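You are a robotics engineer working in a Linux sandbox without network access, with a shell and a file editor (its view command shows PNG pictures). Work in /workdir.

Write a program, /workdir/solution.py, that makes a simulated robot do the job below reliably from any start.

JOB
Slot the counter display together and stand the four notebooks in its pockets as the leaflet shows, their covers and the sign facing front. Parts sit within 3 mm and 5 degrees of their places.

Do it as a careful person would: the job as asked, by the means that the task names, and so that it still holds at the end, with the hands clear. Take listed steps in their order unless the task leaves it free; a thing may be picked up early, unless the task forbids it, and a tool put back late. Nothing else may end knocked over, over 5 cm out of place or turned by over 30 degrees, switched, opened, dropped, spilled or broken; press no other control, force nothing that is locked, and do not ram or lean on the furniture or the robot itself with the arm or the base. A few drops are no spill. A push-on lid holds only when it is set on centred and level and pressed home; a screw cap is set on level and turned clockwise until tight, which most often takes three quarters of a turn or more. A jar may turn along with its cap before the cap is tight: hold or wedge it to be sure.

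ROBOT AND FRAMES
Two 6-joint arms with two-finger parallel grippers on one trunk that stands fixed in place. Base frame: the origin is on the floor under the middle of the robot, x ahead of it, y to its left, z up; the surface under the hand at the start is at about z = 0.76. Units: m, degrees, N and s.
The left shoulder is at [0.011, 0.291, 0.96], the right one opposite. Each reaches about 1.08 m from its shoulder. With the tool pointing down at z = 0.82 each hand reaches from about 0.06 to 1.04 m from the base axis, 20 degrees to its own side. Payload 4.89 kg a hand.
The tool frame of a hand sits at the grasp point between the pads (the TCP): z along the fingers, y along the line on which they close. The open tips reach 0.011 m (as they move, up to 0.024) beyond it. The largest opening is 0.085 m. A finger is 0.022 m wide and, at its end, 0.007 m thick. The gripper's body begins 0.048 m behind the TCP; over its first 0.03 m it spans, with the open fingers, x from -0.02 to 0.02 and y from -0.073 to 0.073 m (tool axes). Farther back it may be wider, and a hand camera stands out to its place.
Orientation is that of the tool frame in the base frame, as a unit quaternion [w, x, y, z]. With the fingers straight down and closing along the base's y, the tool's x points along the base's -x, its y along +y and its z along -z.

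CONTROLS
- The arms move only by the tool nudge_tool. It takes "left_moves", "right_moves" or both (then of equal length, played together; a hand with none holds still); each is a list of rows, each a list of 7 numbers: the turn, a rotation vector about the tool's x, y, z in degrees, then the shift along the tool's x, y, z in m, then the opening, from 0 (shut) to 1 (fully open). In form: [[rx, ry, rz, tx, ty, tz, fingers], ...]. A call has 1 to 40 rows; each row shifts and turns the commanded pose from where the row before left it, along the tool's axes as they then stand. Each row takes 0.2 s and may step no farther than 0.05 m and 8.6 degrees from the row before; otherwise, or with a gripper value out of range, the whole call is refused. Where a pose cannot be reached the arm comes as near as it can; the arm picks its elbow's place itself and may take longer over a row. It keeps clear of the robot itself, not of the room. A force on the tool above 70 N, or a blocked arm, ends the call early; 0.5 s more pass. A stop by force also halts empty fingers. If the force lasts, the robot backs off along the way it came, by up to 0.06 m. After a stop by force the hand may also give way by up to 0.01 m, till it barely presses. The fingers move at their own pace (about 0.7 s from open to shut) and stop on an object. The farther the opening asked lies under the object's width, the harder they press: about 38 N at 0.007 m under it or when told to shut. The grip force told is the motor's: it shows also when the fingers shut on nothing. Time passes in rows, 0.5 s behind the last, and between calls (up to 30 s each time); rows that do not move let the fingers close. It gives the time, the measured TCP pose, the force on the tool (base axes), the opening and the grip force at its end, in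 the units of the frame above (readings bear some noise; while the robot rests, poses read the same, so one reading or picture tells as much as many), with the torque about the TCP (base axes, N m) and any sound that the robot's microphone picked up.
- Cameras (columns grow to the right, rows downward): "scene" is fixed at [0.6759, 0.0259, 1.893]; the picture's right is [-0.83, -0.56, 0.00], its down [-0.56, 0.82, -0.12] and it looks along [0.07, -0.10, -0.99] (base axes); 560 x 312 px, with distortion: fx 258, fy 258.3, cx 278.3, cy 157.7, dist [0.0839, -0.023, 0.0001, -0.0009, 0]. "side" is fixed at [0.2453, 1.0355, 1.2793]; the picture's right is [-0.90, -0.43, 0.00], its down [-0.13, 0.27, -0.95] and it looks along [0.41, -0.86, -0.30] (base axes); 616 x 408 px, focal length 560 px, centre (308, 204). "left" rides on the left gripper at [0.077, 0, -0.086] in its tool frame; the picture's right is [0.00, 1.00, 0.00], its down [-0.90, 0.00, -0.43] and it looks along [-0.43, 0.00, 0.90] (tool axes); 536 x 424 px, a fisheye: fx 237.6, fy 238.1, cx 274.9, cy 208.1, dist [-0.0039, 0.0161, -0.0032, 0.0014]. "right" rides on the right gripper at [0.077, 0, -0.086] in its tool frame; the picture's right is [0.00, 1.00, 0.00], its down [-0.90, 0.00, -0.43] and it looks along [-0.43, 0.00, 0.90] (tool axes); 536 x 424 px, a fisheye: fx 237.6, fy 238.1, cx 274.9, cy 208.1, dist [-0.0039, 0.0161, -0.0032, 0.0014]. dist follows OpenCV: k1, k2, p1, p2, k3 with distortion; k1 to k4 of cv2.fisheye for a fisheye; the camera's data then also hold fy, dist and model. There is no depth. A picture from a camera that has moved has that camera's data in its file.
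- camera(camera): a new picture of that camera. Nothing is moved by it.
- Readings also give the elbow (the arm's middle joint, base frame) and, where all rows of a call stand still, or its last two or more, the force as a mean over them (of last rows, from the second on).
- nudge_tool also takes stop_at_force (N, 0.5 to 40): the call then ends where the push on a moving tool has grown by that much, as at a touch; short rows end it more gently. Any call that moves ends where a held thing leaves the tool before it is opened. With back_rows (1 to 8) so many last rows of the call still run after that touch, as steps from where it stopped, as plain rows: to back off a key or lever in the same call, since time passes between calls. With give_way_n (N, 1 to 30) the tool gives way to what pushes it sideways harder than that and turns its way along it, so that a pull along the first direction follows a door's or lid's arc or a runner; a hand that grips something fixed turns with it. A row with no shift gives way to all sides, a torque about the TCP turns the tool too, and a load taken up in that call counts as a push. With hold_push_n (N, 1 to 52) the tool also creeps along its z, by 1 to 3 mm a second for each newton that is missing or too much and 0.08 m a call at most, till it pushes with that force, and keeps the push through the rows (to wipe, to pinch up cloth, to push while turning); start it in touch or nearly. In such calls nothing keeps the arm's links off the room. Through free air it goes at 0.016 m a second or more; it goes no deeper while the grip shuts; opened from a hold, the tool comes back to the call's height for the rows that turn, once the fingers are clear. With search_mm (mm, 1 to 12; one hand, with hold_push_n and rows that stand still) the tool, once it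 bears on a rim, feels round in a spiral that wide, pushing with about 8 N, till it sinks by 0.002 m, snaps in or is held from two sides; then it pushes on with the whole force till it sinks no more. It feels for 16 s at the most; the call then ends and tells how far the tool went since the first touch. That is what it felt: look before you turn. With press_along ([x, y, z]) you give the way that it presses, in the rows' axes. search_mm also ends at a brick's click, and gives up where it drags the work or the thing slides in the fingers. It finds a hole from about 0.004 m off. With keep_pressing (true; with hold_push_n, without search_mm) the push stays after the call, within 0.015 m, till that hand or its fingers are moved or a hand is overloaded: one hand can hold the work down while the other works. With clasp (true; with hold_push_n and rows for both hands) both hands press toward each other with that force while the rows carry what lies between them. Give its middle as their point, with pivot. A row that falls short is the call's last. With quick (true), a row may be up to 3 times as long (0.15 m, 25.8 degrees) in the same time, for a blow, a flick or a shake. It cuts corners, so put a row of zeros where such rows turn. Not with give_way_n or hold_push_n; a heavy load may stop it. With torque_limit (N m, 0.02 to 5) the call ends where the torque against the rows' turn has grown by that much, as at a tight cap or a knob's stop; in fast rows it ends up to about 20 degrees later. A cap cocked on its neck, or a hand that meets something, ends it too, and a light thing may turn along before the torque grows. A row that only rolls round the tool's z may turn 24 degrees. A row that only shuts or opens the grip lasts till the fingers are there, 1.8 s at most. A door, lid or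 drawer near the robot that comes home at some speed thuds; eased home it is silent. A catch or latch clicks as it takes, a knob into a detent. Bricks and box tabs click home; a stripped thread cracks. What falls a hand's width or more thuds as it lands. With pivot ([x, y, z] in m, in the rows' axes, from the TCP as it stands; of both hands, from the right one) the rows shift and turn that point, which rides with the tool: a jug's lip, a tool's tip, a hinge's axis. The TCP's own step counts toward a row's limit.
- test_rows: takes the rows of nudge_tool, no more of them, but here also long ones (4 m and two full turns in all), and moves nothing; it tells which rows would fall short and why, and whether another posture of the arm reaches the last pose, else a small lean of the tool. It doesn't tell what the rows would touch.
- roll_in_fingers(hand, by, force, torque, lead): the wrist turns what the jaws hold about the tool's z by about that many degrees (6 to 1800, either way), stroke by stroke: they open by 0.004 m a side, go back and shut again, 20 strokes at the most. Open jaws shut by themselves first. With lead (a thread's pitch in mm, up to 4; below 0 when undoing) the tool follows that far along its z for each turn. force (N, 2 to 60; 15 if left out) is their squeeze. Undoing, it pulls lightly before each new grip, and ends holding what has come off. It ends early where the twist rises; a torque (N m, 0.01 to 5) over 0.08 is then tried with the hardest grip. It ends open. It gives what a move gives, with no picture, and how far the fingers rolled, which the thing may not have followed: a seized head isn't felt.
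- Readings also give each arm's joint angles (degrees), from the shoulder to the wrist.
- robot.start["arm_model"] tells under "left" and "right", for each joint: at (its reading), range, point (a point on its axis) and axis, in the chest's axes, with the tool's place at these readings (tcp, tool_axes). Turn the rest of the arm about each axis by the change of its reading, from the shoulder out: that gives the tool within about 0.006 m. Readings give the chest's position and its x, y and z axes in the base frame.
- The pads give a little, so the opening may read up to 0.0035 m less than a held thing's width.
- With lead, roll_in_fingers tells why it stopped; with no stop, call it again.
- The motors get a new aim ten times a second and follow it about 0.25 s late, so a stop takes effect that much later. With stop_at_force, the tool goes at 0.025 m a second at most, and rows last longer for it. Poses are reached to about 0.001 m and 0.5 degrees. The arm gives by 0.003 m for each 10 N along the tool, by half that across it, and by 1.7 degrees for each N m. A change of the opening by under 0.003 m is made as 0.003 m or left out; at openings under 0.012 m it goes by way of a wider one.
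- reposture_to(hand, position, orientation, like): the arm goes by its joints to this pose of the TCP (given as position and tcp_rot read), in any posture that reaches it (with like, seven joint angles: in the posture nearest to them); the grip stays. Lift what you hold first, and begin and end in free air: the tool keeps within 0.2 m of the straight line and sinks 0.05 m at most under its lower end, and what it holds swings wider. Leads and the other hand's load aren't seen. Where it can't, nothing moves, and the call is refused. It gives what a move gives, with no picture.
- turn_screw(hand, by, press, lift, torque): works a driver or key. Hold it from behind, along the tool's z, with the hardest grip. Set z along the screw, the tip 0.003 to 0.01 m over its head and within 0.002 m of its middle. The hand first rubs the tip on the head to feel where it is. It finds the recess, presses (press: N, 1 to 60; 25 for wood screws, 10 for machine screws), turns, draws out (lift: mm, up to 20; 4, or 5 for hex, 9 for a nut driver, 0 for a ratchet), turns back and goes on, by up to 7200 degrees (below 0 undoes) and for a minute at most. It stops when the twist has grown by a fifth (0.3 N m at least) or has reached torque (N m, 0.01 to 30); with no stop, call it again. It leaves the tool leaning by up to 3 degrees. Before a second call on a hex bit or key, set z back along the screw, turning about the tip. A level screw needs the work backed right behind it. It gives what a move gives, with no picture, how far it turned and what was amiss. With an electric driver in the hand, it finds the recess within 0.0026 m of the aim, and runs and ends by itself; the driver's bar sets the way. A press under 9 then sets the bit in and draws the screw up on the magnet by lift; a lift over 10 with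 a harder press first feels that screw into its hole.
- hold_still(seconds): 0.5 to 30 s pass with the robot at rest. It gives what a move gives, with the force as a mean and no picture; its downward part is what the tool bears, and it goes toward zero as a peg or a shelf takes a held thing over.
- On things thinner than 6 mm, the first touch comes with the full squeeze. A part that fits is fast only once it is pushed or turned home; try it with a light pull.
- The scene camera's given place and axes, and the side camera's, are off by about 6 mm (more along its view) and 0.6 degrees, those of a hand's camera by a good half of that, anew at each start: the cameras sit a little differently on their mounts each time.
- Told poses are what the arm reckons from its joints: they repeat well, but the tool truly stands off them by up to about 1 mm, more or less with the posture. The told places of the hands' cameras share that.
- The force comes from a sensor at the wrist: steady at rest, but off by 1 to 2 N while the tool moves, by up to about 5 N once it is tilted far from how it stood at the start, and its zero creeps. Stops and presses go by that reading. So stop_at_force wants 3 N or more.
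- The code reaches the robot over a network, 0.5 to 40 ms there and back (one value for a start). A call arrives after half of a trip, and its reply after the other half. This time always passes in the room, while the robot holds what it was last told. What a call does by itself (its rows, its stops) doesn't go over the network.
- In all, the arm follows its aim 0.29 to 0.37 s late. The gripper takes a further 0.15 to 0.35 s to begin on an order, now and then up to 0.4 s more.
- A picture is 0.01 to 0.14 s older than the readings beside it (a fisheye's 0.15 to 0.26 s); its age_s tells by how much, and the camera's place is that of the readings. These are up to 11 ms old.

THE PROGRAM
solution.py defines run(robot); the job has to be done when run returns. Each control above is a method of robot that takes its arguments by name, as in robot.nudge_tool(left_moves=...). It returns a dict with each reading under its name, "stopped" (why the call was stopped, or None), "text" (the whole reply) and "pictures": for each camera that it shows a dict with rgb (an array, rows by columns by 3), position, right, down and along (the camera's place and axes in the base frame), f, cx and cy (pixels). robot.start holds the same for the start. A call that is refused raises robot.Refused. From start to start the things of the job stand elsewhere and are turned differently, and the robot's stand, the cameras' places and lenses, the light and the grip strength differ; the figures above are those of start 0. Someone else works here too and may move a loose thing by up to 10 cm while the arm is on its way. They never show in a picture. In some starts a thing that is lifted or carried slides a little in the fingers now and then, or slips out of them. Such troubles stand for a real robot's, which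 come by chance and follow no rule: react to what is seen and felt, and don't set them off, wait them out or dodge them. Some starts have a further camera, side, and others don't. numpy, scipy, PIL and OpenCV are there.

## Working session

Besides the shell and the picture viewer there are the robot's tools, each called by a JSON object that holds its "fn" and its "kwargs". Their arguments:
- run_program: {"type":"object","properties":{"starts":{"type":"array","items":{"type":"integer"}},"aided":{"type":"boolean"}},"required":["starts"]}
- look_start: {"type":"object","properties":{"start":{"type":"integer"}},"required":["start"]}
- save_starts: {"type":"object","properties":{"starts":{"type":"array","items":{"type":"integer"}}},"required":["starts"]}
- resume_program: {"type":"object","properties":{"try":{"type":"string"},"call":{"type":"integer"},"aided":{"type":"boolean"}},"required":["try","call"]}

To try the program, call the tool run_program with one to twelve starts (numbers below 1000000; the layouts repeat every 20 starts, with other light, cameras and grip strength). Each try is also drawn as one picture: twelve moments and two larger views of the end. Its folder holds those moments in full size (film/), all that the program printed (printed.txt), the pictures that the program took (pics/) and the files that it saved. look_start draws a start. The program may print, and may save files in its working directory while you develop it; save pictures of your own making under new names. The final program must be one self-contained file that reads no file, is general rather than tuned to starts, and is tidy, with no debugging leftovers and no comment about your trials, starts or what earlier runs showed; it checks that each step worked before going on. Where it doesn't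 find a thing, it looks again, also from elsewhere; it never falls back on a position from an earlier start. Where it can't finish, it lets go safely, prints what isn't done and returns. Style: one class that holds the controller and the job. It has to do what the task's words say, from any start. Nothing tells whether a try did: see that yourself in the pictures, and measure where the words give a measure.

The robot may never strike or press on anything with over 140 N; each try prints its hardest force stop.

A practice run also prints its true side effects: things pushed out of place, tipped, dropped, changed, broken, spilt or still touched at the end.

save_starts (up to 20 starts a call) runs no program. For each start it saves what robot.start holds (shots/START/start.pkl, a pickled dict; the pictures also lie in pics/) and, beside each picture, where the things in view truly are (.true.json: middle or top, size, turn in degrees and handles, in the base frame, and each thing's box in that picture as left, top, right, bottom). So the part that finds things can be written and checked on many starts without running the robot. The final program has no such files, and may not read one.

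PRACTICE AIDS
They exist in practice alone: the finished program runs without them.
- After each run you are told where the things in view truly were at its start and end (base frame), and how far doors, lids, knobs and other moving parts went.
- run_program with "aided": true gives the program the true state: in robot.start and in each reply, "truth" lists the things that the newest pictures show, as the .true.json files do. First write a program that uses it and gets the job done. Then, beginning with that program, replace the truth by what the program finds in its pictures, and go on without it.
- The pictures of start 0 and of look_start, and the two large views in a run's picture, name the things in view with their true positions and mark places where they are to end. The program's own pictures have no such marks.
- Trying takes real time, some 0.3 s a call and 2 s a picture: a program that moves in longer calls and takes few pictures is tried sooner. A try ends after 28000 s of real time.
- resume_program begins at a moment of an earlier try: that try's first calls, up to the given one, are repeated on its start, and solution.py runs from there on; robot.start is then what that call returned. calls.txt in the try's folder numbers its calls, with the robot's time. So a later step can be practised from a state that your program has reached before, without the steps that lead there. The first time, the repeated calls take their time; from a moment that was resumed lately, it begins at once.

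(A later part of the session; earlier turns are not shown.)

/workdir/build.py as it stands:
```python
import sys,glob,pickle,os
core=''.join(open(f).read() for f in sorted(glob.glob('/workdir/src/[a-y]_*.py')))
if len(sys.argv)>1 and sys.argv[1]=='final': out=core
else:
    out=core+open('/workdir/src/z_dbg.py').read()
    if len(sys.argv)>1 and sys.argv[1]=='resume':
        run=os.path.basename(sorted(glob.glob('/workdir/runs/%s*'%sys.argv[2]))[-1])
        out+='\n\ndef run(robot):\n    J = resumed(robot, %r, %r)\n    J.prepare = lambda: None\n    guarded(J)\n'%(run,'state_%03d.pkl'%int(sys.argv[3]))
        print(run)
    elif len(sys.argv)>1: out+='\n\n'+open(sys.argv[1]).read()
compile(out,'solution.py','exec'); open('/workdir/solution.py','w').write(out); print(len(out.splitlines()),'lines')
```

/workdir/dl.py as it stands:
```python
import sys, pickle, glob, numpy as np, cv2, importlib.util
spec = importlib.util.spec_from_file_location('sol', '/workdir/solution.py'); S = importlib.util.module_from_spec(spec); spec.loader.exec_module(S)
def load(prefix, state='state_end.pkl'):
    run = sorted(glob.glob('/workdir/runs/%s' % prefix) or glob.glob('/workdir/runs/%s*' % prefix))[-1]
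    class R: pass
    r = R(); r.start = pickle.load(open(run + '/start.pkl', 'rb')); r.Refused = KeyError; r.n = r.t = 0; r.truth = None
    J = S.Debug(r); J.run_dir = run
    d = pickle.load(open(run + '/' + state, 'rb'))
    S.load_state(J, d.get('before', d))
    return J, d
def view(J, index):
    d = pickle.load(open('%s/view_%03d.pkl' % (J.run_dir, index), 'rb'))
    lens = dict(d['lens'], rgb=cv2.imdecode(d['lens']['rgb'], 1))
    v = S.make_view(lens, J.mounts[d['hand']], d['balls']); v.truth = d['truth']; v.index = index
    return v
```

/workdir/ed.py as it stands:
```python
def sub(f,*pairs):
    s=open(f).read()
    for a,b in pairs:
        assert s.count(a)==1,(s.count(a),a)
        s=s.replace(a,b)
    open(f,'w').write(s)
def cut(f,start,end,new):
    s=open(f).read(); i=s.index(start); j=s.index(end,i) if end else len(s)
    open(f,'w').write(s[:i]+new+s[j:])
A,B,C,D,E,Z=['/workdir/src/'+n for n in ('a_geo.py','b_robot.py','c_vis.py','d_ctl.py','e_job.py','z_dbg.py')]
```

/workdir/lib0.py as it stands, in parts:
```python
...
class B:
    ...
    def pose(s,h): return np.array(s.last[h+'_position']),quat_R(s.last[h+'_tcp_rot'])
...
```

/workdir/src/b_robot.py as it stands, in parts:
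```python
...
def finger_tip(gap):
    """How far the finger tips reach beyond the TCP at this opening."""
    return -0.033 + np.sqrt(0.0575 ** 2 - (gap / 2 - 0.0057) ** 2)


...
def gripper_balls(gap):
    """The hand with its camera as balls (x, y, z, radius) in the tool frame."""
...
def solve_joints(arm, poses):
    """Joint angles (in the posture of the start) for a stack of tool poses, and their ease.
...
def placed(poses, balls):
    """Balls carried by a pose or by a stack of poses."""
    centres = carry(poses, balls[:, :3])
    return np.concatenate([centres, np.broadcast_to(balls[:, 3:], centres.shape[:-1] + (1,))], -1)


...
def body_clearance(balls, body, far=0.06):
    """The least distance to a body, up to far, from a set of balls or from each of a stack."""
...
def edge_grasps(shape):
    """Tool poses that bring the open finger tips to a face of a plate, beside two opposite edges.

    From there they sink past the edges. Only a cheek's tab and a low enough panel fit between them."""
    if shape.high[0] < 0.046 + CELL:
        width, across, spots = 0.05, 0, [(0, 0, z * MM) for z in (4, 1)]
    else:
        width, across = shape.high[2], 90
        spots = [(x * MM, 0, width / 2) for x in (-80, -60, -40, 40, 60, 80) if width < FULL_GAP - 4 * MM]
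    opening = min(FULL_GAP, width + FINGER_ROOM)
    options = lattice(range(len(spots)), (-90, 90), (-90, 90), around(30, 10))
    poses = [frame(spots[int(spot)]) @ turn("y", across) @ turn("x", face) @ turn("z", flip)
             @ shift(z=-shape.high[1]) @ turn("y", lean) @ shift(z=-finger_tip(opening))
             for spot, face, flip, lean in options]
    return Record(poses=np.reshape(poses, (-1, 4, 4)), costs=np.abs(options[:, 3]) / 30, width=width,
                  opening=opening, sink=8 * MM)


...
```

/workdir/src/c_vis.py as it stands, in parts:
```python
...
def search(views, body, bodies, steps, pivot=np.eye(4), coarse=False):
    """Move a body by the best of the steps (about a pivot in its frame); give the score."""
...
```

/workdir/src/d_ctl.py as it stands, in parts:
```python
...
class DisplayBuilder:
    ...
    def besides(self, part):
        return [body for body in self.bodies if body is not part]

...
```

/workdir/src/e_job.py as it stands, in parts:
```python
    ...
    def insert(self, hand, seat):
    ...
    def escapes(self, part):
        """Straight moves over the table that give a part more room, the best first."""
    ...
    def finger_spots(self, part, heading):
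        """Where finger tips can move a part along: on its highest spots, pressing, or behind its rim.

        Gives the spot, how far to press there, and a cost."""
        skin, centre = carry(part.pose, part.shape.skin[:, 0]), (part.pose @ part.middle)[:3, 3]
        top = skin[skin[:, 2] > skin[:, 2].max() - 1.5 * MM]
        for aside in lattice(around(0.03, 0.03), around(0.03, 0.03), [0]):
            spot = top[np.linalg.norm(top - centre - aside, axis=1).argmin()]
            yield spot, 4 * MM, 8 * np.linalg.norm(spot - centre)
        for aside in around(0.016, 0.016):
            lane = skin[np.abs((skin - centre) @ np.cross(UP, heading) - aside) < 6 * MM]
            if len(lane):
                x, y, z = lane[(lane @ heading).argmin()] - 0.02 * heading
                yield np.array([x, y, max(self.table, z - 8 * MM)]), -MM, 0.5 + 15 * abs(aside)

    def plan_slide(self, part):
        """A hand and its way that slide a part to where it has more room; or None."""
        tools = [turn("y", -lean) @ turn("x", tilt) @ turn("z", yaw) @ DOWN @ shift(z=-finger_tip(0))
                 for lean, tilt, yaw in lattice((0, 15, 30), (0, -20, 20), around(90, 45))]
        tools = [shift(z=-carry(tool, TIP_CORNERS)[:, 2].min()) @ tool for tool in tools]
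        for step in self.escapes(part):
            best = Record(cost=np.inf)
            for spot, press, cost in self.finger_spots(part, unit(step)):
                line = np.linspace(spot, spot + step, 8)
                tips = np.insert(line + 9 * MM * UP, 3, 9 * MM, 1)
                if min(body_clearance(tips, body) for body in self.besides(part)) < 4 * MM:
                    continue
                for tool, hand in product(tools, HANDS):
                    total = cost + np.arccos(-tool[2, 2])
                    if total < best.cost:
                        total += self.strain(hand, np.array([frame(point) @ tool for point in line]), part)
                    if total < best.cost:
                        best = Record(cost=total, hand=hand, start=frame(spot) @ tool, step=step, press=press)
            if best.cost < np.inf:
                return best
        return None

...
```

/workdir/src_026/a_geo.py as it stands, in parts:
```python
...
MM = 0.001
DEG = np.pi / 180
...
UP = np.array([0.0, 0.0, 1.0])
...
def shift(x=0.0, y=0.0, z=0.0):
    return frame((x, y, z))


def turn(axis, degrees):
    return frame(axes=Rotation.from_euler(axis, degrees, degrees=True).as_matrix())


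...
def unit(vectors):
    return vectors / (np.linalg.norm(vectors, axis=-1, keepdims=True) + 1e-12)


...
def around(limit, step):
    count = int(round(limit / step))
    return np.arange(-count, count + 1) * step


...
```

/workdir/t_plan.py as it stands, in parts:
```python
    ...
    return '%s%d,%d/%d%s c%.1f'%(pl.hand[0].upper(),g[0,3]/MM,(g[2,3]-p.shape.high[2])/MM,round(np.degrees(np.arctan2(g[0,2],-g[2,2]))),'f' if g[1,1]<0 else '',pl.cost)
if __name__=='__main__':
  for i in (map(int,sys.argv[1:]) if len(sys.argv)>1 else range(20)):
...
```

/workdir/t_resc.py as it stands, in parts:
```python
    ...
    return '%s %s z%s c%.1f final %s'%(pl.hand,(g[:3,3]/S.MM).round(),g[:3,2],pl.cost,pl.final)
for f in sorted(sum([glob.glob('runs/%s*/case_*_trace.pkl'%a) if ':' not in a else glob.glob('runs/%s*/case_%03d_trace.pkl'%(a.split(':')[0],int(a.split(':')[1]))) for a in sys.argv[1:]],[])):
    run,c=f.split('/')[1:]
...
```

```bash
cd /workdir && cat > t_dbg1.py <<'E'
from dl import *
def case(a):
    run,c=a.split(':'); f=glob.glob('runs/%s*/case_%03d_trace.pkl'%(run,int(c)))[0]
    J,d=load(f.split('/')[1],f.split('/')[2]); part=[p for p in J.parts if p.name==d['body']][0]
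    J.bodies=J.besides(part)+[part]; part.pose=pickle.load(open(f.replace('.pkl','.pose'),'rb')); part.on=None
    return J,part
if __name__=='__main__':
  J,part=case('024_start3:40')
  E=J.escapes(part); print(len(E),np.array(E)[:,:2].tolist())
  for step in E[::3]:
    for spot,press,cost in J.finger_spots(part,S.unit(step)):
        if press>0: continue
        line=np.linspace(spot,spot+step,8); tips=np.insert(line+.009*S.UP,3,.009,1)
        print(step[:2],(spot-J.base.pose[:3,3])*1000,{b.name:round(float(S.body_clearance(tips,b))*1000,1) for b in J.besides(part) if S.body_clearance(tips,b)<0.01})
  for a in ('021_start14:18','023_start9:16'):
    J,part=case(a)
    for g in part.edges.poses:
        t=part.pose@g
        if t[2,2]>0: continue
        balls=S.placed(t,S.gripper_balls(part.edges.opening))
        print(a,t[:3,2],'table %.1f'%(((balls[:,2]-balls[:,3]).min()-J.table)*1000),{b.name:round(float(S.body_clearance(balls,b))*1000,1) for b in J.besides(part) if S.body_clearance(balls,b)<0.01},[S.solve_joints(J.arms[h],t[None])[1] for h in S.HANDS])
E
python3 t_dbg1.py | cut -c1-200 | head -90
```

```text
22 [[-0.16420739046914162, -0.04399923766742854], [-0.15705952052691877, -0.06505618350206525], [-0.15588457268119893, -0.09000000000000001], [-0.15867066805824703, -0.12175228580174413], [-0.21811786
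[-0.16 -0.04] [-18.81  45.04  59.71] {'low panel': 0.4}
[-0.16 -0.04] [-18.72  29.98  59.71] {'low panel': 0.3}
[-0.16 -0.04] [-18.6    9.89  59.71] {'low panel': 0.1, 'middle cheek': -1.5}
[-0.16 -0.12] [-22.35  67.1   59.71] {'low panel': -2.4}
[-0.16 -0.12] [-22.23  47.02  59.71] {'low panel': -2.3}
[-0.16 -0.12] [-22.11  26.93  59.71] {'low panel': -2.2, 'middle cheek': 3.5}
[-0.15 -0.2 ] [-26.16  90.88  59.71] {'low panel': -6.3, 'left cheek': 0.6}
[-0.15 -0.2 ] [-26.01  65.77  59.71] {'low panel': -6.1}
[-0.15 -0.2 ] [-25.83  35.65  59.71] {'low panel': -5.9, 'middle cheek': 4.3}
[-0.16 -0.27] [-28.42 107.4   59.72] {'low panel': -8.5, 'left cheek': -5.4}
[-0.16 -0.27] [-28.25  77.27  59.71] {'low panel': -8.3}
[-0.16 -0.27] [-28.04  42.12  59.71] {'low panel': -8.1, 'middle cheek': 4.2}
[-0.29  0.08] [-18.69  14.6   59.71] {'low panel': 1.2, 'middle cheek': 3.2}
[-0.29  0.08] [-18.6   -0.46  59.71] {'low panel': 1.3, 'middle cheek': -9.8}
[-0.29  0.08] [-18.51 -15.52  59.7 ] {'low panel': 1.4, 'middle cheek': 5.0}
[-0.05 -0.35] [-50.5 152.5  38. ] {'left cheek': 2.3}
[-0.05 -0.35] [-40.74 152.56  55.46] {'low panel': 5.3, 'left cheek': 0.2, 'middle cheek': 5.7}
[-0.05 -0.35] [-35.78 104.88  59.72] {'low panel': -6.1, 'left cheek': -3.4, 'middle cheek': 4.6, 'right cheek': 8.9}
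[-0.02  0.03] [-25.78  -6.13  59.71] {'low panel': -9.3, 'middle cheek': -6.4}
[-0.02  0.03] [-25.6  -36.26  59.7 ] {'low panel': -9.4, 'middle cheek': 4.5}
[-0.02  0.03] [-25.45 -61.36  59.7 ] {'low panel': -9.5}
[-0.   -0.31] [-70.2  152.58   7.46] {'base': 1.1}
[-0.   -0.31] [-53.11 152.67  38.  ] {'left cheek': -0.8, 'middle cheek': 10.0, 'right cheek': 1.8}
[-0.   -0.31] [-43.35 152.73  55.46] {'low panel': 1.4, 'left cheek': -1.6, 'middle cheek': 9.6, 'right cheek': 1.1}
021_start14:18 [-0.48  0.14 -0.87] table -0.8 {'leaflet': -23.7} [array([-1.]), array([-1.])]
021_start14:18 [-0.33  0.09 -0.94] table 0.7 {'leaflet': -1.9} [array([-1.]), array([-1.])]
021_start14:18 [-0.17  0.05 -0.98] table 2.1 {} [array([-3.1]), array([-1.])]
021_start14:18 [ 0.  0. -1.] table 3.5 {} [array([-2.97]), array([-1.])]
021_start14:18 [ 0.17 -0.05 -0.98] table 2.1 {'base': 8.8} [array([-2.88]), array([24.29])]
021_start14:18 [ 0.33 -0.09 -0.94] table 0.7 {'base': 5.2} [array([-2.86]), array([37.17])]
021_start14:18 [ 0.48 -0.14 -0.87] table -0.8 {'base': 1.4} [array([-2.92]), array([37.4])]
021_start14:18 [ 0.48 -0.14 -0.87] table -0.8 {'base': 1.4} [array([58.32]), array([43.83])]
021_start14:18 [ 0.33 -0.09 -0.94] table 0.7 {'base': 5.2} [array([57.91]), array([37.17])]
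021_start14:18 [ 0.17 -0.05 -0.98] table 2.1 {'base': 8.8} [array([55.37]), array([24.29])]
021_start14:18 [ 0.  0. -1.] table 3.5 {} [array([47.18]), array([-1.])]
021_start14:18 [-0.17  0.05 -0.98] table 2.1 {} [array([27.02]), array([-1.])]
021_start14:18 [-0.33  0.09 -0.94] table 0.7 {} [array([-1.]), array([-1.])]
021_start14:18 [-0.48  0.14 -0.87] table -0.8 {} [array([-1.]), array([-1.])]
021_start14:18 [-0.48  0.14 -0.87] table -0.8 {'leaflet': -21.2} [array([-1.]), array([-1.])]
021_start14:18 [-0.33  0.09 -0.94] table 0.7 {'leaflet': 0.6} [array([-1.]), array([-1.])]
021_start14:18 [-0.17  0.05 -0.98] table 2.1 {'base': 9.7} [array([-3.09]), array([-1.])]
021_start14:18 [ 0.  0. -1.] table 3.5 {'base': 8.9} [array([-2.96]), array([-1.])]
021_start14:18 [ 0.17 -0.05 -0.98] table 2.1 {'base': 6.0} [array([-2.88]), array([25.44])]
021_start14:18 [ 0.33 -0.09 -0.94] table 0.7 {'base': 2.6} [array([-2.85]), array([37.9])]
021_start14:18 [ 0.48 -0.14 -0.87] table -0.8 {'base': -1.4} [array([-2.91]), array([37.55])]
021_start14:18 [ 0.48 -0.14 -0.87] table -0.8 {'base': -1.4} [array([58.62]), array([44.13])]
021_start14:18 [ 0.33 -0.09 -0.94] table 0.7 {'base': 2.6} [array([58.25]), array([37.93])]
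021_start14:18 [ 0.17 -0.05 -0.98] table 2.1 {'base': 6.0} [array([55.77]), array([25.44])]
021_start14:18 [ 0.  0. -1.] table 3.5 {'base': 8.9} [array([48.18]), array([-1.])]
021_start14:18 [-0.17  0.05 -0.98] table 2.1 {'base': 9.7} [array([28.65]), array([-1.])]
021_start14:18 [-0.33  0.09 -0.94] table 0.7 {} [array([-1.]), array([-1.])]
021_start14:18 [-0.48  0.14 -0.87] table -0.8 {} [array([-1.]), array([-1.])]
023_start9:16 [ 0.13 -0.48 -0.87] table -0.8 {'base': -0.8} [array([57.12]), array([48.26])]
023_start9:16 [ 0.09 -0.33 -0.94] table 0.7 {'base': -1.4} [array([59.74]), array([58.04])]
023_start9:16 [ 0.05 -0.17 -0.98] table 2.1 {'base': -1.3} [array([57.52]), array([66.26])]
023_start9:16 [-0. -0. -1.] table 3.5 {'base': -1.3} [array([53.3]), array([64.9])]
023_start9:16 [-0.05  0.17 -0.98] table 2.1 {'base': -1.4} [array([38.88]), array([64.03])]
023_start9:16 [-0.09  0.33 -0.94] table 0.7 {'base': -0.6} [array([14.85]), array([58.49])]
023_start9:16 [-0.13  0.48 -0.87] table -0.8 {'base': 0.2} [array([-1.]), array([49.29])]
023_start9:16 [-0.13  0.48 -0.87] table -0.8 {'base': 0.2} [array([-1.]), array([49.29])]
023_start9:16 [-0.09  0.33 -0.94] table 0.7 {'base': -0.6} [array([14.85]), array([58.49])]
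023_start9:16 [-0.05  0.17 -0.98] table 2.1 {'base': -1.4} [array([31.59]), array([64.03])]
023_start9:16 [-0. -0. -1.] table 3.5 {'base': -1.3} [array([33.91]), array([64.9])]
023_start9:16 [ 0.05 -0.17 -0.98] table 2.1 {'base': -1.3} [array([35.55]), array([66.26])]
023_start9:16 [ 0.09 -0.33 -0.94] table 0.7 {'base': -1.4} [array([36.42]), array([58.04])]
023_start9:16 [ 0.13 -0.48 -0.87] table -0.8 {'base': -0.8} [array([36.35]), array([48.26])]
023_start9:16 [ 0.13 -0.48 -0.87] table -0.8 {'base': -0.0} [array([57.06]), array([48.28])]
023_start9:16 [ 0.09 -0.33 -0.94] table 0.7 {'base': -0.7} [array([60.03]), array([58.05])]
023_start9:16 [ 0.05 -0.17 -0.98] table 2.1 {'base': -1.4} [array([57.85]), array([66.38])]
023_start9:16 [-0. -0. -1.] table 3.5 {'base': -1.2} [array([53.83]), array([64.98])]
023_start9:16 [-0.05  0.17 -0.98] table 2.1 {'base': -1.4} [array([39.94]), array([64.07])]
023_start9:16 [-0.09  0.33 -0.94] table 0.7 {'base': -1.4} [array([17.27]), array([58.47])]
023_start9:16 [-0.13  0.48 -0.87] table -0.8 {'base': -0.7} [array([-1.]), array([49.25])]
023_start9:16 [-0.13  0.48 -0.87] table -0.8 {'base': -0.7} [array([-1.]), array([49.25])]
023_start9:16 [-0.09  0.33 -0.94] table 0.7 {'base': -1.4} [array([17.27]), array([58.47])]
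023_start9:16 [-0.05  0.17 -0.98] table 2.1 {'base': -1.4} [array([31.71]), array([64.07])]
023_start9:16 [-0. -0. -1.] table 3.5 {'base': -1.2} [array([34.04]), array([64.98])]
023_start9:16 [ 0.05 -0.17 -0.98] table 2.1 {'base': -1.4} [array([35.7]), array([66.38])]
023_start9:16 [ 0.09 -0.33 -0.94] table 0.7 {'base': -0.7} [array([36.58]), array([58.05])]
023_start9:16 [ 0.13 -0.48 -0.87] table -0.8 {'base': -0.0} [array([36.52]), array([48.28])]
```

```bash
cd /workdir && cat > /tmp/e4.py <<'E'
from ed import *
cut(E,"        for aside in around(0.016, 0.016):","    def plan_slide(self",'''        normals = part.shape.skin[:, 1] @ part.pose[:3, :3].T
        behind = (skin + 0.018 * unit(normals * (1, 1, 0)) - 8 * MM * UP)[normals @ heading < -0.75]
        behind[:, 2] = np.maximum(behind[:, 2], self.table)
        behind = behind[body_clearance(np.insert(behind + 4 * MM * UP, 3, 0.013, 1)[:, None], part) > 0]
        for spot in behind[::1 + len(behind) // 12]:
            yield spot, -MM, 0.5 + 15 * abs((spot - centre) @ np.cross(UP, heading))

''')
sub(B,("@ shift(z=-shape.high[1]) @ turn(\"y\", lean) @ shift(z=-finger_tip(opening))\n","@ shift(z=-shape.high[1] - 0.011 * abs(np.sin(lean * DEG))) @ turn(\"y\", lean)\n             @ shift(z=-finger_tip(opening))\n"))
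E
python3 /tmp/e4.py && python3 build.py && export OMP_NUM_THREADS=1 OPENBLAS_NUM_THREADS=1 && (timeout 570 python3 t_resc.py 021_start14:18 024_start3:40 024_start3:52 > /tmp/h0.txt 2>&1 & timeout 570 python3 t_resc.py 023_start9:16 023_start9:48 024_start11:42 > /tmp/h1.txt 2>&1; wait); cat /tmp/h0.txt /tmp/h1.txt
```

```text
2487 lines
== 021_start14 018 left cheek [0.89 0.07 0.76] normal [ 0.  0. -1.] up [ 0.96 -0.28  0.  ] base [0.75 0.02]
  face none 0.4s
  edge left [  0. -23.  -2.] z[-0.    0.94  0.34] c0.9 final False 0.0s
  tip None 0.3s
  slide ('right', array([0.88, 0.07, 0.79]), array([ 0.24,  0.34, -0.91]), array([-0.  , -0.35,  0.  ]), 0.004) 0.4s
     edge over right [ 0.  0. 76.] z[ 0.5   0.   -0.87] c0.4 final True 0.1s
== 024_start3 040 medium panel [0.69 0.03 0.8 ] normal [ 0.87  0.01 -0.49] up [0.49 0.   0.87] base [0.75 0.02]
  face none 1.5s
  edge none 0.0s
  tip None 0.1s
  slide ('left', array([0.72, 0.16, 0.85]), array([ 0.  ,  0.34, -0.94]), array([-0.15, -0.2 ,  0.  ]), -0.001) 1.2s
== 024_start3 052 medium panel [0.69 0.03 0.8 ] normal [ 0.88 -0.01 -0.48] up [0.48 0.   0.88] base [0.75 0.02]
  face none 1.5s
  edge none 0.0s
  tip None 0.0s
  slide ('left', array([0.72, 0.16, 0.85]), array([ 0.  ,  0.34, -0.94]), array([-0.16, -0.21,  0.  ]), -0.001) 1.2s
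== 023_start9 016 left cheek [ 0.66 -0.21  0.76] normal [0. 0. 1.] up [ 0.27 -0.96  0.  ] base [ 0.75 -0.03]
  face none 0.5s
  edge none 0.0s
  tip ('right', array([-0.27,  0.96,  0.  ]), np.float64(0.34), 'right [-6.  0. 40.] z[0.87 0.   0.5 ] c6.2 final False') 0.6s
  slide ('right', array([ 0.66, -0.21,  0.79]), array([ 0.,  0., -1.]), array([-0.13, -0.05,  0.  ]), 0.004) 0.2s
     tip over left [36.  0. 88.] z[ 0.  0. -1.] c0.4 final True 0.4s
== 023_start9 048 sign [0.53 0.08 0.76] normal [0.02 0.   1.  ] up [-0.83 -0.55  0.02] base [ 0.76 -0.03]
  face none 0.5s
  edge none 0.0s
  tip None 0.1s
  slide ('left', array([ 0.59, -0.04,  0.78]), array([ 0.,  0., -1.]), array([-0.08,  0.18,  0.  ]), -0.001) 0.8s
== 024_start11 042 right cheek [ 0.8  -0.1   0.78] normal [-0.   -0.02 -1.  ] up [ 0.17  0.99 -0.02] base [ 0.75 -0.03]
  face none 0.9s
  edge right [  0. -20.   1.] z[0. 1. 0.] c0.2 final False 0.0s
  tip None 0.0s
  slide ('right', array([ 0.79, -0.11,  0.81]), array([ 0.24,  0.34, -0.91]), array([0.1 , 0.13, 0.  ]), 0.004) 1.7s
     edge over left [ 6.  0. 80.] z[ 0.26  0.   -0.97] c0.2 final True 0.1s
```

```bash
cd /workdir && for r in runs/0{15,16,17,19,20,24}_*; do grep -H -B2 "left the tool" $r/log.txt 2>/dev/null | grep -v "^--" | cut -c1-210; done; echo; grep -H "hold " runs/0{15,17,20,24}_*/log.txt | python3 -c "
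import sys,re
for l in sys.stdin:
    m=re.search(r'in hand \[([^]]*)\] \[([^]]*)\]',l)
    a=[abs(float(x)) for x in m.group(1).split()]; b=[abs(float(x)) for x in m.group(2).split()]
    if max(a)>4 or max(b)>2.5: print(l.strip()[:190])
"
```

```text
runs/015_start1/log.txt-[ 43  104s] locate cheek rack True agree [0.97 0.61] sup [0.51 0.81 0.69 0.69] moved [ 0.21 -0.1   0.3 ] [ 0.03 -0.02 -0.06] vs truth [-1.42 -0.56 -1.21] yaw -0.7 tilt 0 case 11
runs/015_start1/log.txt-[ 46  110s] grip right x 12 z -7 lean 0 flip 0 gap 4.0 force 24.0
runs/015_start1/log.txt:[ 47  112s]   send right 12 {} err [-0.07  0.06 -0.55] [ 0.15 -0.23 -0.05] F [ 0.4  0.7 -1.1] gap 0.0 stopped in row 12 (right hand): the held thing left the tool; the commanded pose is 
runs/015_start11/log.txt-[199  495s] locate panel rack True agree [0.9  0.76] sup [0.78 0.81 0.81] moved [0.63 0.15 0.26] [-0.03 -0.02  0.01] vs truth [-0.35  1.09 -0.69] yaw 0.0 tilt 0 case 41
runs/015_start11/log.txt-[202  500s] grip left x 0 z 0 lean 0 flip 0 gap 4.2 force 24.7
runs/015_start11/log.txt:[203  503s]   send left 13 {} err [0.29 0.07 0.37] [-0.12 -0.09 -0.22] F [0.  0.7 0. ] gap 0.0 stopped in row 12 (left hand): the held thing left the tool; the commanded pose is now the
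runs/015_start3/log.txt-[344  878s] locate notebook rack True agree [0.87 0.71] sup [0.66 0.74] moved [0.45 0.46 0.65] [-0.1  -0.02  0.25] vs truth [ 1.27 -0.59  0.06] yaw 0.1 tilt 0 case 71
runs/015_start3/log.txt-[347  884s] grip right x 6 z 0 lean 0 flip 1 gap 7.0 force 36.6
runs/015_start3/log.txt:[349  893s]   send right 33 {} err [117.32 -73.3   12.38] [ 0.2   0.03 -5.04] F [ 0.   0.5 -0.7] gap 0.0 stopped in row 20 (right hand): the held thing left the tool; the commanded pose 
runs/017_start13/log.txt-[ 69  161s] locate cheek rack True agree [0.93 0.65] sup [0.49 0.82 0.76] moved [ 3.35  0.28 -0.06] [-0.02 -0.04 -0.2 ] vs truth [-0.5  -1.5  -1.03] yaw -0.3 tilt 0 case 18
runs/017_start13/log.txt-[ 72  167s] grip right x 12 z -7 lean 0 flip 0 gap 4.0 force 26.8
runs/017_start13/log.txt:[ 74  172s]   send right 23 {} err [ 36.61 -99.98 -28.62] [ 0.44  0.09 -2.68] F [ 0.1 -0.5  0.2] gap 0.0 stopped in row 8 (right hand): the held thing left the tool; the commanded pose 
runs/017_start14/log.txt-[422 1085s] before orange notebook [0.25 0.5  0.  ] tilt 0 [0.81, 0.956]
runs/017_start14/log.txt-[422 1085s] before sign [ 1.  -1.   0.5] tilt 0 [0.78, 1.005]
runs/017_start14/log.txt:[424 1091s]   send left 3 {} err [-0.1   0.63  0.96] [ 0.23  0.17 -0.14] F [-0.6 -0.3 -0.3] gap 0.0 stopped in row 3 (left hand): the held thing left the tool; the commanded pose is now
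runs/017_start4/log.txt-[425 1083s] before sign [ 1.  -1.   0.5] tilt 0 [0.78, 1.005]
runs/017_start4/log.txt-[427 1090s]   send left 3 {} err [ -2.45  -3.53 -15.89] [ 0.49 -0.01 -0.08] F [0.5 2.5 3.4] gap 0.0  []
runs/017_start4/log.txt:[428 1090s]   send right 22 {} err [ 394.66   28.21 -316.05] [27.2   7.15 30.1 ] F [-0.1 -0.3 -0.3] gap 0.0 stopped in row 1 (left hand): the held thing left the tool; the commanded pose
runs/020_start19/log.txt-[ 40  102s] locate cheek rack True agree [0.78 0.67] sup [0.44 0.74 0.8  0.71] moved [-0.52  0.42  0.41] [-0.02  0.03 -0.1 ] vs truth [-0.67  1.84 -1.66] yaw -0.3 tilt 0 case 11
runs/020_start19/log.txt-[ 43  109s] grip right x 12 z -7 lean 15 flip 0 gap 4.1 force 28.9
runs/020_start19/log.txt:[ 45  118s]   send right 31 {} err [ -3.68   0.02 -16.73] [-0.06  0.02  0.05] F [-0.4  0.1  1.1] gap 0.0 stopped in row 26 (right hand): the held thing left the tool; the commanded pose
runs/024_start13/log.txt-[317  791s] locate notebook rack True agree [0.64 0.69] sup [0.49 0.71 0.87 0.66] moved [0.49 0.15 0.98] [-0.04  0.05  0.24] vs truth [-1.09 -1.9   0.01] yaw -0.2 tilt 0 case 62
runs/024_start13/log.txt-[320  798s] grip right x 0 z -7 lean -15 flip 1 gap 7.2 force 31.3 final True
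runs/024_start13/log.txt:[322  808s]   send right 45 {} err [-33.42 133.   -22.26] [ 0.15  0.04 -0.18] F [-1.  -0.6  0.3] gap 0.0 stopped in row 34 (right hand): the held thing left the tool; the commanded pose
runs/024_start13/log.txt-[336  869s] sight False red notebook [ 0. -0. -0.] [-0.  0.  0.] match 0.28 sup 0.51 vs truth [-1.85  0.56  1.19] yaw 36.4 tilt 90 case 67
runs/024_start13/log.txt-[339  876s] grip left x 0 z -4 lean 30 flip 0 gap 7.2 force 31.1 final True
runs/024_start13/log.txt:[341  885s]   send left 29 {} err [-28.09 -90.66 110.54] [ 17.67  42.04 -13.61] F [ 1.  -0.8 -0.6] gap 0.0 stopped in row 17 (left hand): the held thing left the tool; the commanded pos
runs/024_start19/log.txt-[ 70  187s] locate cheek rack True agree [0.9  0.65] sup [0.43 0.74 0.74] moved [ 0.42 -0.01 -0.14] [-0.  -0.   0.1] vs truth [-0.76  1.16 -2.16] yaw -0.3 tilt 0 case 19
runs/024_start19/log.txt-[ 73  193s] grip right x 12 z -7 lean 0 flip 0 gap 4.1 force 28.9 final True
runs/024_start19/log.txt:[ 75  201s]   send right 28 {} err [ -1.36  -2.98 -35.4 ] [0.25 0.29 0.49] F [0.3 0.  0.1] gap 0.0 stopped in row 20 (right hand): the held thing left the tool; the commanded pose is no
runs/024_start3/log.txt-[180  460s] locate panel rack True agree [0.94 0.78] sup [0.73 0.87 0.83 0.66] moved [ 0.52 -0.78 -0.74] [0.22 0.13 0.01] vs truth [-0.12  0.16 -1.29] yaw -0.5 tilt 0 case 37
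runs/024_start3/log.txt-[183  466s] grip left x 20 z 3 lean 0 flip 0 gap 3.8 force 32.4 final True
runs/024_start3/log.txt:[185  475s]   send left 33 {} err [ 1.04 -8.8  -2.44] [0.05 0.03 0.06] F [-0.5  0.2 -0.4] gap 0.0 stopped in row 29 (left hand): the held thing left the tool; the commanded pose is now t

runs/015_start10/log.txt:[432 1073s] hold sign vs seat [-10.37  -1.12  98.15] [-0.    0.17 -0.3 ] | in hand [-9.57  0.08 -1.67] [ 0.13  0.08 -0.07] | holder [ 0.95 -0.04  0.37] [ 0.02 -0.05 
runs/015_start3/log.txt:[172  439s] hold medium panel vs seat [ 3.2  -0.85 75.27] [-0.36 -2.81  0.09] | in hand [ 2.8  -0.21 -3.29] [-0.41 -2.63  0.21] | holder [0.44 0.29 0.25] [-0.02 -0.07
runs/015_start3/log.txt:[241  609s] hold tall panel vs seat [ 3.37 -0.87 87.45] [-0.39 -0.91  0.12] | in hand [ 2.41 -0.34 -4.79] [-0.46 -0.67  0.29] | holder [ 0.77  0.68 -0.71] [ 0.07 -0.0
runs/015_start4/log.txt:[177  448s] hold medium panel vs seat [-8.06  0.42 69.03] [-0.28  6.66  0.12] | in hand [ -7.95   0.35 -10.16] [-0.28  6.77  0.08] | holder [ 0.41 -0.03  0.1 ] [ 0.01
runs/017_start4/log.txt:[116  288s] hold right cheek vs seat [-4.36 -0.13 15.92] [-0.23  1.06  0.01] | in hand [ -4.13   0.05 -19.92] [-0.16  0.84  0.08] | holder [-0.04  0.23  0.3 ] [ 0.08 
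runs/020_start18/log.txt:[188  489s] hold medium panel vs seat [ 4.6  -0.21 74.21] [-0.38 -3.94 -0.35] | in hand [ 4.13  0.48 -5.46] [-0.18 -3.85 -0.03] | holder [ 0.61  0.24 -0.29] [-0.   -
runs/020_start18/log.txt:[240  636s] hold sign vs seat [-0.74 -1.04 37.65] [-0.41 -0.07 -0.36] | in hand [-0.52  0.02 -4.34] [-0.1   0.   -0.08] | holder [0.01 0.48 0.15] [ 0.08 -0.01  0.01]
runs/024_start19/log.txt:[234  650s] hold medium panel vs seat [-3.68  0.15 66.35] [-0.    1.99 -0.36] | in hand [ -3.31  -0.02 -13.03] [ 0.06  1.92 -0.13] | holder [-0.04  0.2   0.01] [-0.0
runs/024_start19/log.txt:[335  915s] hold green notebook vs seat [ 1.78 -1.65 94.03] [-0.34  0.11  0.34] | in hand [ 0.27  0.22 -6.67] [-0.22  0.29  0.15] | holder [ 1.42  1.9  -1.12] [ 0.11
runs/024_start19/log.txt:[407 1087s] hold purple notebook vs seat [-0.5  -1.03 75.96] [ 0.25  0.32 -0.09] | in hand [-0.43 -0.4  -4.06] [-0.11  0.33  0.  ] | holder [-0.18  0.19 -0.09] [-0. 
runs/024_start19/log.txt:[437 1156s] hold orange notebook vs seat [ 0.12  0.61 90.33] [-0.31  0.57 -0.38] | in hand [ 0.12  0.13 -4.46] [-0.2   0.58 -0.15] | holder [-0.26  0.31  0.47] [-0.0
runs/024_start3/log.txt:[778 1888s] hold red notebook vs seat [ 5.97  1.49 50.51] [-0.02 -1.84 -0.74] | in hand [ 5.06  0.14 -5.18] [-0.05 -1.82  0.11] | holder [-0.61 -1.26 -0.9 ] [ 0.15 -0
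runs/024_start3/log.txt:[807 1915s] hold red notebook vs seat [-0.17  0.83 34.56] [ 0.22 -0.22 -0.6 ] | in hand [-0.65  0.11 -6.02] [ 0.1  -0.08  0.25] | holder [-0.2  -0.97 -0.08] [-0.01 -0
runs/024_start3/log.txt:[810 1917s] hold red notebook vs seat [-0.22  0.63 32.66] [0.39 0.15 0.08] | in hand [-0.09  0.17 -5.49] [ 0.35 -0.1   0.32] | holder [ 0.16  0.11 -0.  ] [ 0.02 -0.04
```

```bash
cd /workdir && wc -l src/*.py && cat build.py && cat src/a_geo.py
```

```text
   291 src/a_geo.py
   245 src/b_robot.py
   380 src/c_vis.py
   579 src/d_ctl.py
   706 src/e_job.py
   286 src/z_dbg.py
  2487 total
import sys,glob,pickle,os
core=''.join(open(f).read() for f in sorted(glob.glob('/workdir/src/[a-y]_*.py')))
if len(sys.argv)>1 and sys.argv[1]=='final': out=core
else:
    out=core+open('/workdir/src/z_dbg.py').read()
    if len(sys.argv)>1 and sys.argv[1]=='resume':
        run=os.path.basename(sorted(glob.glob('/workdir/runs/%s*'%sys.argv[2]))[-1])
        out+='\n\ndef run(robot):\n    J = resumed(robot, %r, %r)\n    J.prepare = lambda: None\n    guarded(J)\n'%(run,'state_%03d.pkl'%int(sys.argv[3]))
        print(run)
    elif len(sys.argv)>1: out+='\n\n'+open(sys.argv[1]).read()
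compile(out,'solution.py','exec'); open('/workdir/solution.py','w').write(out); print(len(out.splitlines()),'lines')
"""Slot the counter display together and stand the four notebooks in its pockets.

The kit is modelled as extruded outlines. The hand cameras are calibrated on the display's
base; racks and parts are found by their colours and measured by their edges. One hand
sets each part while the other watches, and every step is checked in new pictures.
"""
from functools import lru_cache
from itertools import islice, product
from types import SimpleNamespace as Record

import cv2
import numpy as np
from scipy.spatial.distance import cdist
from scipy.spatial.transform import Rotation

MM = 0.001
DEG = np.pi / 180
HANDS = ("left", "right")
OTHER = {"left": "right", "right": "left"}
SIDE = {"left": 1, "right": -1}
TABLE = 0.76
FULL_GAP = 0.0853
FINGER_ROOM = 13 * MM
UP = np.array([0.0, 0.0, 1.0])


# ---------------------------------------------------------------- poses

def frame(place=(0, 0, 0), axes=None):
    pose = np.eye(4)
    pose[:3, 3] = place
    if axes is not None:
        pose[:3, :3] = axes
    return pose


def shift(x=0.0, y=0.0, z=0.0):
    return frame((x, y, z))


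def turn(axis, degrees):
    return frame(axes=Rotation.from_euler(axis, degrees, degrees=True).as_matrix())


def inverse(pose):
    return np.linalg.inv(pose)


def carry(pose, points):
    """Points moved by a pose, or by each pose of a stack."""
    if pose.ndim == 3:
        return points @ pose[:, :3, :3].transpose(0, 2, 1) + pose[:, None, :3, 3]
    return np.asarray(points) @ pose[:3, :3].T + pose[:3, 3]


def to_pose(step):
    """Pose (or stack of poses) from shifts followed by rotation vectors."""
    step = np.asarray(step, float)
    pose = np.zeros(step.shape[:-1] + (4, 4))
    pose[..., :3, :3] = Rotation.from_rotvec(step[..., 3:]).as_matrix()
    pose[..., :3, 3] = step[..., :3]
    pose[..., 3, 3] = 1
    return pose


def to_step(pose):
    return np.r_[pose[:3, 3], Rotation.from_matrix(pose[:3, :3]).as_rotvec()]


def apart(first, second):
    """Distance (m) and angle (degrees) between two poses."""
    step = to_step(inverse(first) @ second)
    return np.linalg.norm(step[:3]), np.linalg.norm(step[3:]) / DEG


def turned(poses, pose):
    """Angles (radians) by which each pose of a stack is turned from one pose."""
    return np.arccos(np.clip((np.sum(poses[:, :3, :3] * pose[:3, :3], (1, 2)) - 1) / 2, -1, 1))


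def between(first, second, share):
    return first @ to_pose(to_step(inverse(first) @ second) * share)


def unit(vectors):
    return vectors / (np.linalg.norm(vectors, axis=-1, keepdims=True) + 1e-12)


def spread(shifts, turns):
    """Six standard deviations from mm and degrees."""
    return np.r_[np.broadcast_to(shifts, 3) * MM, np.broadcast_to(turns, 3) * DEG]


def lattice(*axes):
    return np.stack(np.meshgrid(*axes, indexing="ij"), -1).reshape(-1, len(axes))


def around(limit, step):
    count = int(round(limit / step))
    return np.arange(-count, count + 1) * step


def middles(low, high, step):
    count = max(1, int(round((high - low) / step)))
    return low + (np.arange(count) + 0.5) * (high - low) / count


DOWN = frame(axes=np.diag([-1.0, 1.0, -1.0]))
STILL = np.eye(4)[None]


# ---------------------------------------------------------------- shapes

CELL = 0.25 * MM
RIM = 12


def solid(outline, y0, y1):
    """An outline in x and z (counter-clockwise) extruded along y, with its distance field."""
    low, high = outline.min(0), outline.max(0)
    field = None
    if len(outline) > 4:
        size = np.ceil((high - low) / CELL).astype(int) + 2 * RIM + 1
        mask = np.zeros(size[::-1], np.uint8)
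        cv2.fillPoly(mask, [np.round((outline - low) / CELL).astype(np.int32) + RIM], 1)
        outside = cv2.distanceTransform(1 - mask, cv2.DIST_L2, 5)
        field = (outside - np.maximum(cv2.distanceTransform(mask, cv2.DIST_L2, 5) - 1, 0)) * CELL
    return Record(low=np.array([low[0], y0, low[1]]), high=np.array([high[0], y1, high[1]]),
                  field=field)


def outline_distance(block, x, z):
    rows, columns = block.field.shape
    column = np.clip((x - block.low[0]) / CELL + RIM + 0.5, 0, columns - 1).astype(int)
    row = np.clip((z - block.low[2]) / CELL + RIM + 0.5, 0, rows - 1).astype(int)
    return block.field[row, column]


def solid_distance(block, points):
    beyond = np.maximum(block.low - points, points - block.high)
    flat = np.maximum(beyond[..., 0], beyond[..., 2])
    if block.field is not None:
        flat = np.maximum(flat, outline_distance(block, points[..., 0], points[..., 2]))
    corner = np.hypot(np.maximum(beyond[..., 0], 0), np.maximum(beyond[..., 2], 0))
    flat = np.where(flat > 0, np.maximum(flat, corner), flat)
    across = beyond[..., 1]
    return (np.hypot(np.maximum(flat, 0), np.maximum(across, 0))
            + np.minimum(np.maximum(flat, across), 0))


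def edge_samples(start, end, normal, other_normal, step=3 * MM):
    """Rows of point, direction and the two faces' normals along one edge."""
    start, end = np.asarray(start, float), np.asarray(end, float)
    length = np.linalg.norm(end - start)
    way = (end - start) / length
    return [[start + way * along, way, normal, other_normal]
            for along in middles(0.5 * MM, length - 0.5 * MM, step)]


def prism(outline_mm, y0_mm, y1_mm, colour, rim_colour=None):
    """A shape: solids, samples along the edges, and coloured samples on the faces."""
    outline, y0, y1 = np.array(outline_mm, float) * MM, y0_mm * MM, y1_mm * MM
    block = solid(outline, y0, y1)
    block.colour = colour
    corners = np.insert(outline, 1, 0, axis=1)
    ways = unit(np.roll(corners, -1, 0) - corners)
    outward = np.stack([ways[:, 2], ways[:, 1], -ways[:, 0]], 1)
    across = np.array([0.0, 1.0, 0.0])
    step = 5 * MM
    edges, skin, colours = [], [], []
    for i, (a, b) in enumerate(zip(corners, np.roll(corners, -1, 0))):
        edges += edge_samples(a + y0 * across, b + y0 * across, outward[i], -across)
        edges += edge_samples(a + y1 * across, b + y1 * across, outward[i], across)
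        if outward[i] @ ways[i - 1] > 0.3:
            edges += edge_samples(a + y0 * across, a + y1 * across, outward[i], outward[i - 1])
        for along, y in lattice(middles(0, np.linalg.norm(b - a), step), middles(y0, y1, step)):
            skin.append([a + along * ways[i] + y * across, outward[i]])
            colours.append(rim_colour or colour)
    for x, z in lattice(middles(block.low[0], block.high[0], step),
                        middles(block.low[2], block.high[2], step)):
        if block.field is None or outline_distance(block, x, z) < -MM:
            skin += [[(x, y0, z), -across], [(x, y1, z), across]]
            colours += [colour, colour]
    return Record(solids=[block], low=block.low, high=block.high, edges=np.array(edges),
                  skin=np.array(skin), colours=np.array(colours), two_tone=rim_colour is not None,
                  prints=[])


def box(x, y, z, colour, rim_colour=None):
    return prism([(x[0], z[0]), (x[1], z[0]), (x[1], z[1]), (x[0], z[1])], *y, colour, rim_colour)


def patch(x, y, z):
    """Points on a printed patch of a face."""
    return lattice(middles(*x, 2), [y], middles(*z, 2)) * MM


def joined(*shapes):
    return Record(solids=[block for shape in shapes for block in shape.solids],
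                  low=np.min([shape.low for shape in shapes], 0),
                  high=np.max([shape.high for shape in shapes], 0),
                  edges=np.concatenate([shape.edges for shape in shapes]),
                  skin=np.concatenate([shape.skin for shape in shapes]),
                  colours=np.concatenate([shape.colours for shape in shapes]), two_tone=False)


# ---------------------------------------------------------------- the kit (mm)

BASE_TOP = 20
RISER_TOP = 50
TAB = 16
HALF_SLOT = 2.3
CHEEK_PLACES = (103, 0, -103)
CHEEK_SLOTS = {"low panel": (-32, 20), "medium panel": (-16, 28), "tall panel": (0, 36),
               "sign": (30, 40)}
PANEL_HEIGHTS = {"low panel": 55, "medium panel": 80, "tall panel": 105, "sign": 225}
# A little ahead of its pocket's middle a notebook has no room to stay leaning.
POCKETS = {"green": (-24.25, -51.5, BASE_TOP), "red": (-24.25, 51.5, BASE_TOP),
           "purple": (-8.25, -51.5, RISER_TOP), "orange": (-8.25, 51.5, RISER_TOP)}
RACK_FLOOR = 8


def base_shape():
    shape = joined(box((-60, 60), (-125, 125), (0, BASE_TOP), "blue"),
                   box((-11.8, -4.2), (14.5, 88.5), (BASE_TOP, RISER_TOP), "wood"),
                   box((-11.8, -4.2), (-88.5, -14.5), (BASE_TOP, RISER_TOP), "wood"))
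    slots = []
    for y in CHEEK_PLACES:
        corners = MM * np.array([(-25.3, y - HALF_SLOT, BASE_TOP), (25.3, y - HALF_SLOT, BASE_TOP),
                                 (25.3, y + HALF_SLOT, BASE_TOP), (-25.3, y + HALF_SLOT, BASE_TOP)])
        for a, b in zip(corners, np.roll(corners, -1, 0)):
            slots += edge_samples(a, b, UP, UP)
    shape.edges = np.concatenate([shape.edges[shape.edges[:, 0, 2] > 5 * MM], slots])
    return shape


def cheek_shape():
    def top(x):
        return min(96, 50 + 0.762 * (x + 46))

    outline = [(-46, TAB), (-25, TAB), (-25, 4), (-22.5, 0), (22.5, 0), (25, 4), (25, TAB),
               (46, TAB), (46, 92), (44, 96)]
    for x, depth in reversed(CHEEK_SLOTS.values()):
        back, front = x + HALF_SLOT, x - HALF_SLOT
        outline += [(back + 2, top(back)), (back, top(back) - 4), (back, TAB + depth),
                    (front, TAB + depth), (front, top(front) - 4), (front - 2, top(front))]
    return prism(outline + [(-44, 50), (-46, 46)], -2, 2, "wood")


def panel_shape(name):
    height, depth = PANEL_HEIGHTS[name], CHEEK_SLOTS[name][1]
    outline = [(-118, 4), (-116, 0)]
    for x in sorted(CHEEK_PLACES):
        left, right = x - HALF_SLOT, x + HALF_SLOT
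        outline += [(left - 2, 0), (left, 4), (left, depth), (right, depth), (right, 4),
                    (right + 2, 0)]
    outline += [(116, 0), (118, 4), (118, height - 6), (112, height), (-112, height),
                (-118, height - 6)]
    shape = prism(outline, -2, 2, "blue" if name == "sign" else "white")
    shape.prints = [patch((-90, 10), -2, (186, 210))] if name == "sign" else []
    return shape


def notebook_shape(colour):
    """A notebook; on the left its covers end within the spiral."""
    shape = box((-47, 47), (-3.5, 3.5), (0, 146), colour, "white")
    spine = [edge_samples((-41.5 * MM, 3.5 * MM * side, 0), (-41.5 * MM, 3.5 * MM * side, 0.146),
                          (0, side, 0), (0, side, 0)) for side in (-1, 1)]
    shape.edges = np.concatenate([shape.edges[shape.edges[:, 0, 0] > -38 * MM], *spine])
    shape.colours[shape.skin[:, 0, 0] < -38 * MM] = "any"
    shape.prints = [patch((2, 38), -3.5, (11, 21)), patch((-22, 28), 3.5, (113, 129)),
                    patch((-44, -38), -3.5, (8, 138)), patch((-44, -38), 3.5, (8, 138))]
    return shape


def leaflet_shape():
    """The leaning leaflet on its foot; only its face is looked for."""
    shape = prism([(0, 0), (200, 0), (156, 268), (152, 270), (0, 6)], -210, 210, "cream")
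    face = np.array([-0.866, 0.0, 0.5])
    shape.edges = shape.edges[(shape.edges[:, 2:] @ face).max(1) > 0.99]
    on_face = np.nonzero(shape.skin[:, 1] @ face > 0.99)[0][::3]
    shape.skin, shape.colours = shape.skin[on_face], shape.colours[on_face]
    return shape


def rack_shape(half_width, half_length, height, seats, half_gap):
    """A wooden floor with blocks between the seats."""
    walls = [seats[0] - 15] + [y + s * half_gap for y in seats for s in (-1, 1)] + [seats[-1] + 15]
    floor = box((-half_width, half_width), (-half_length, half_length), (0, RACK_FLOOR), "wood")
    return joined(floor, *[box((-half_width, half_width), ends, (RACK_FLOOR, height), "wood")
                           for ends in zip(walls[::2], walls[1::2])])
```

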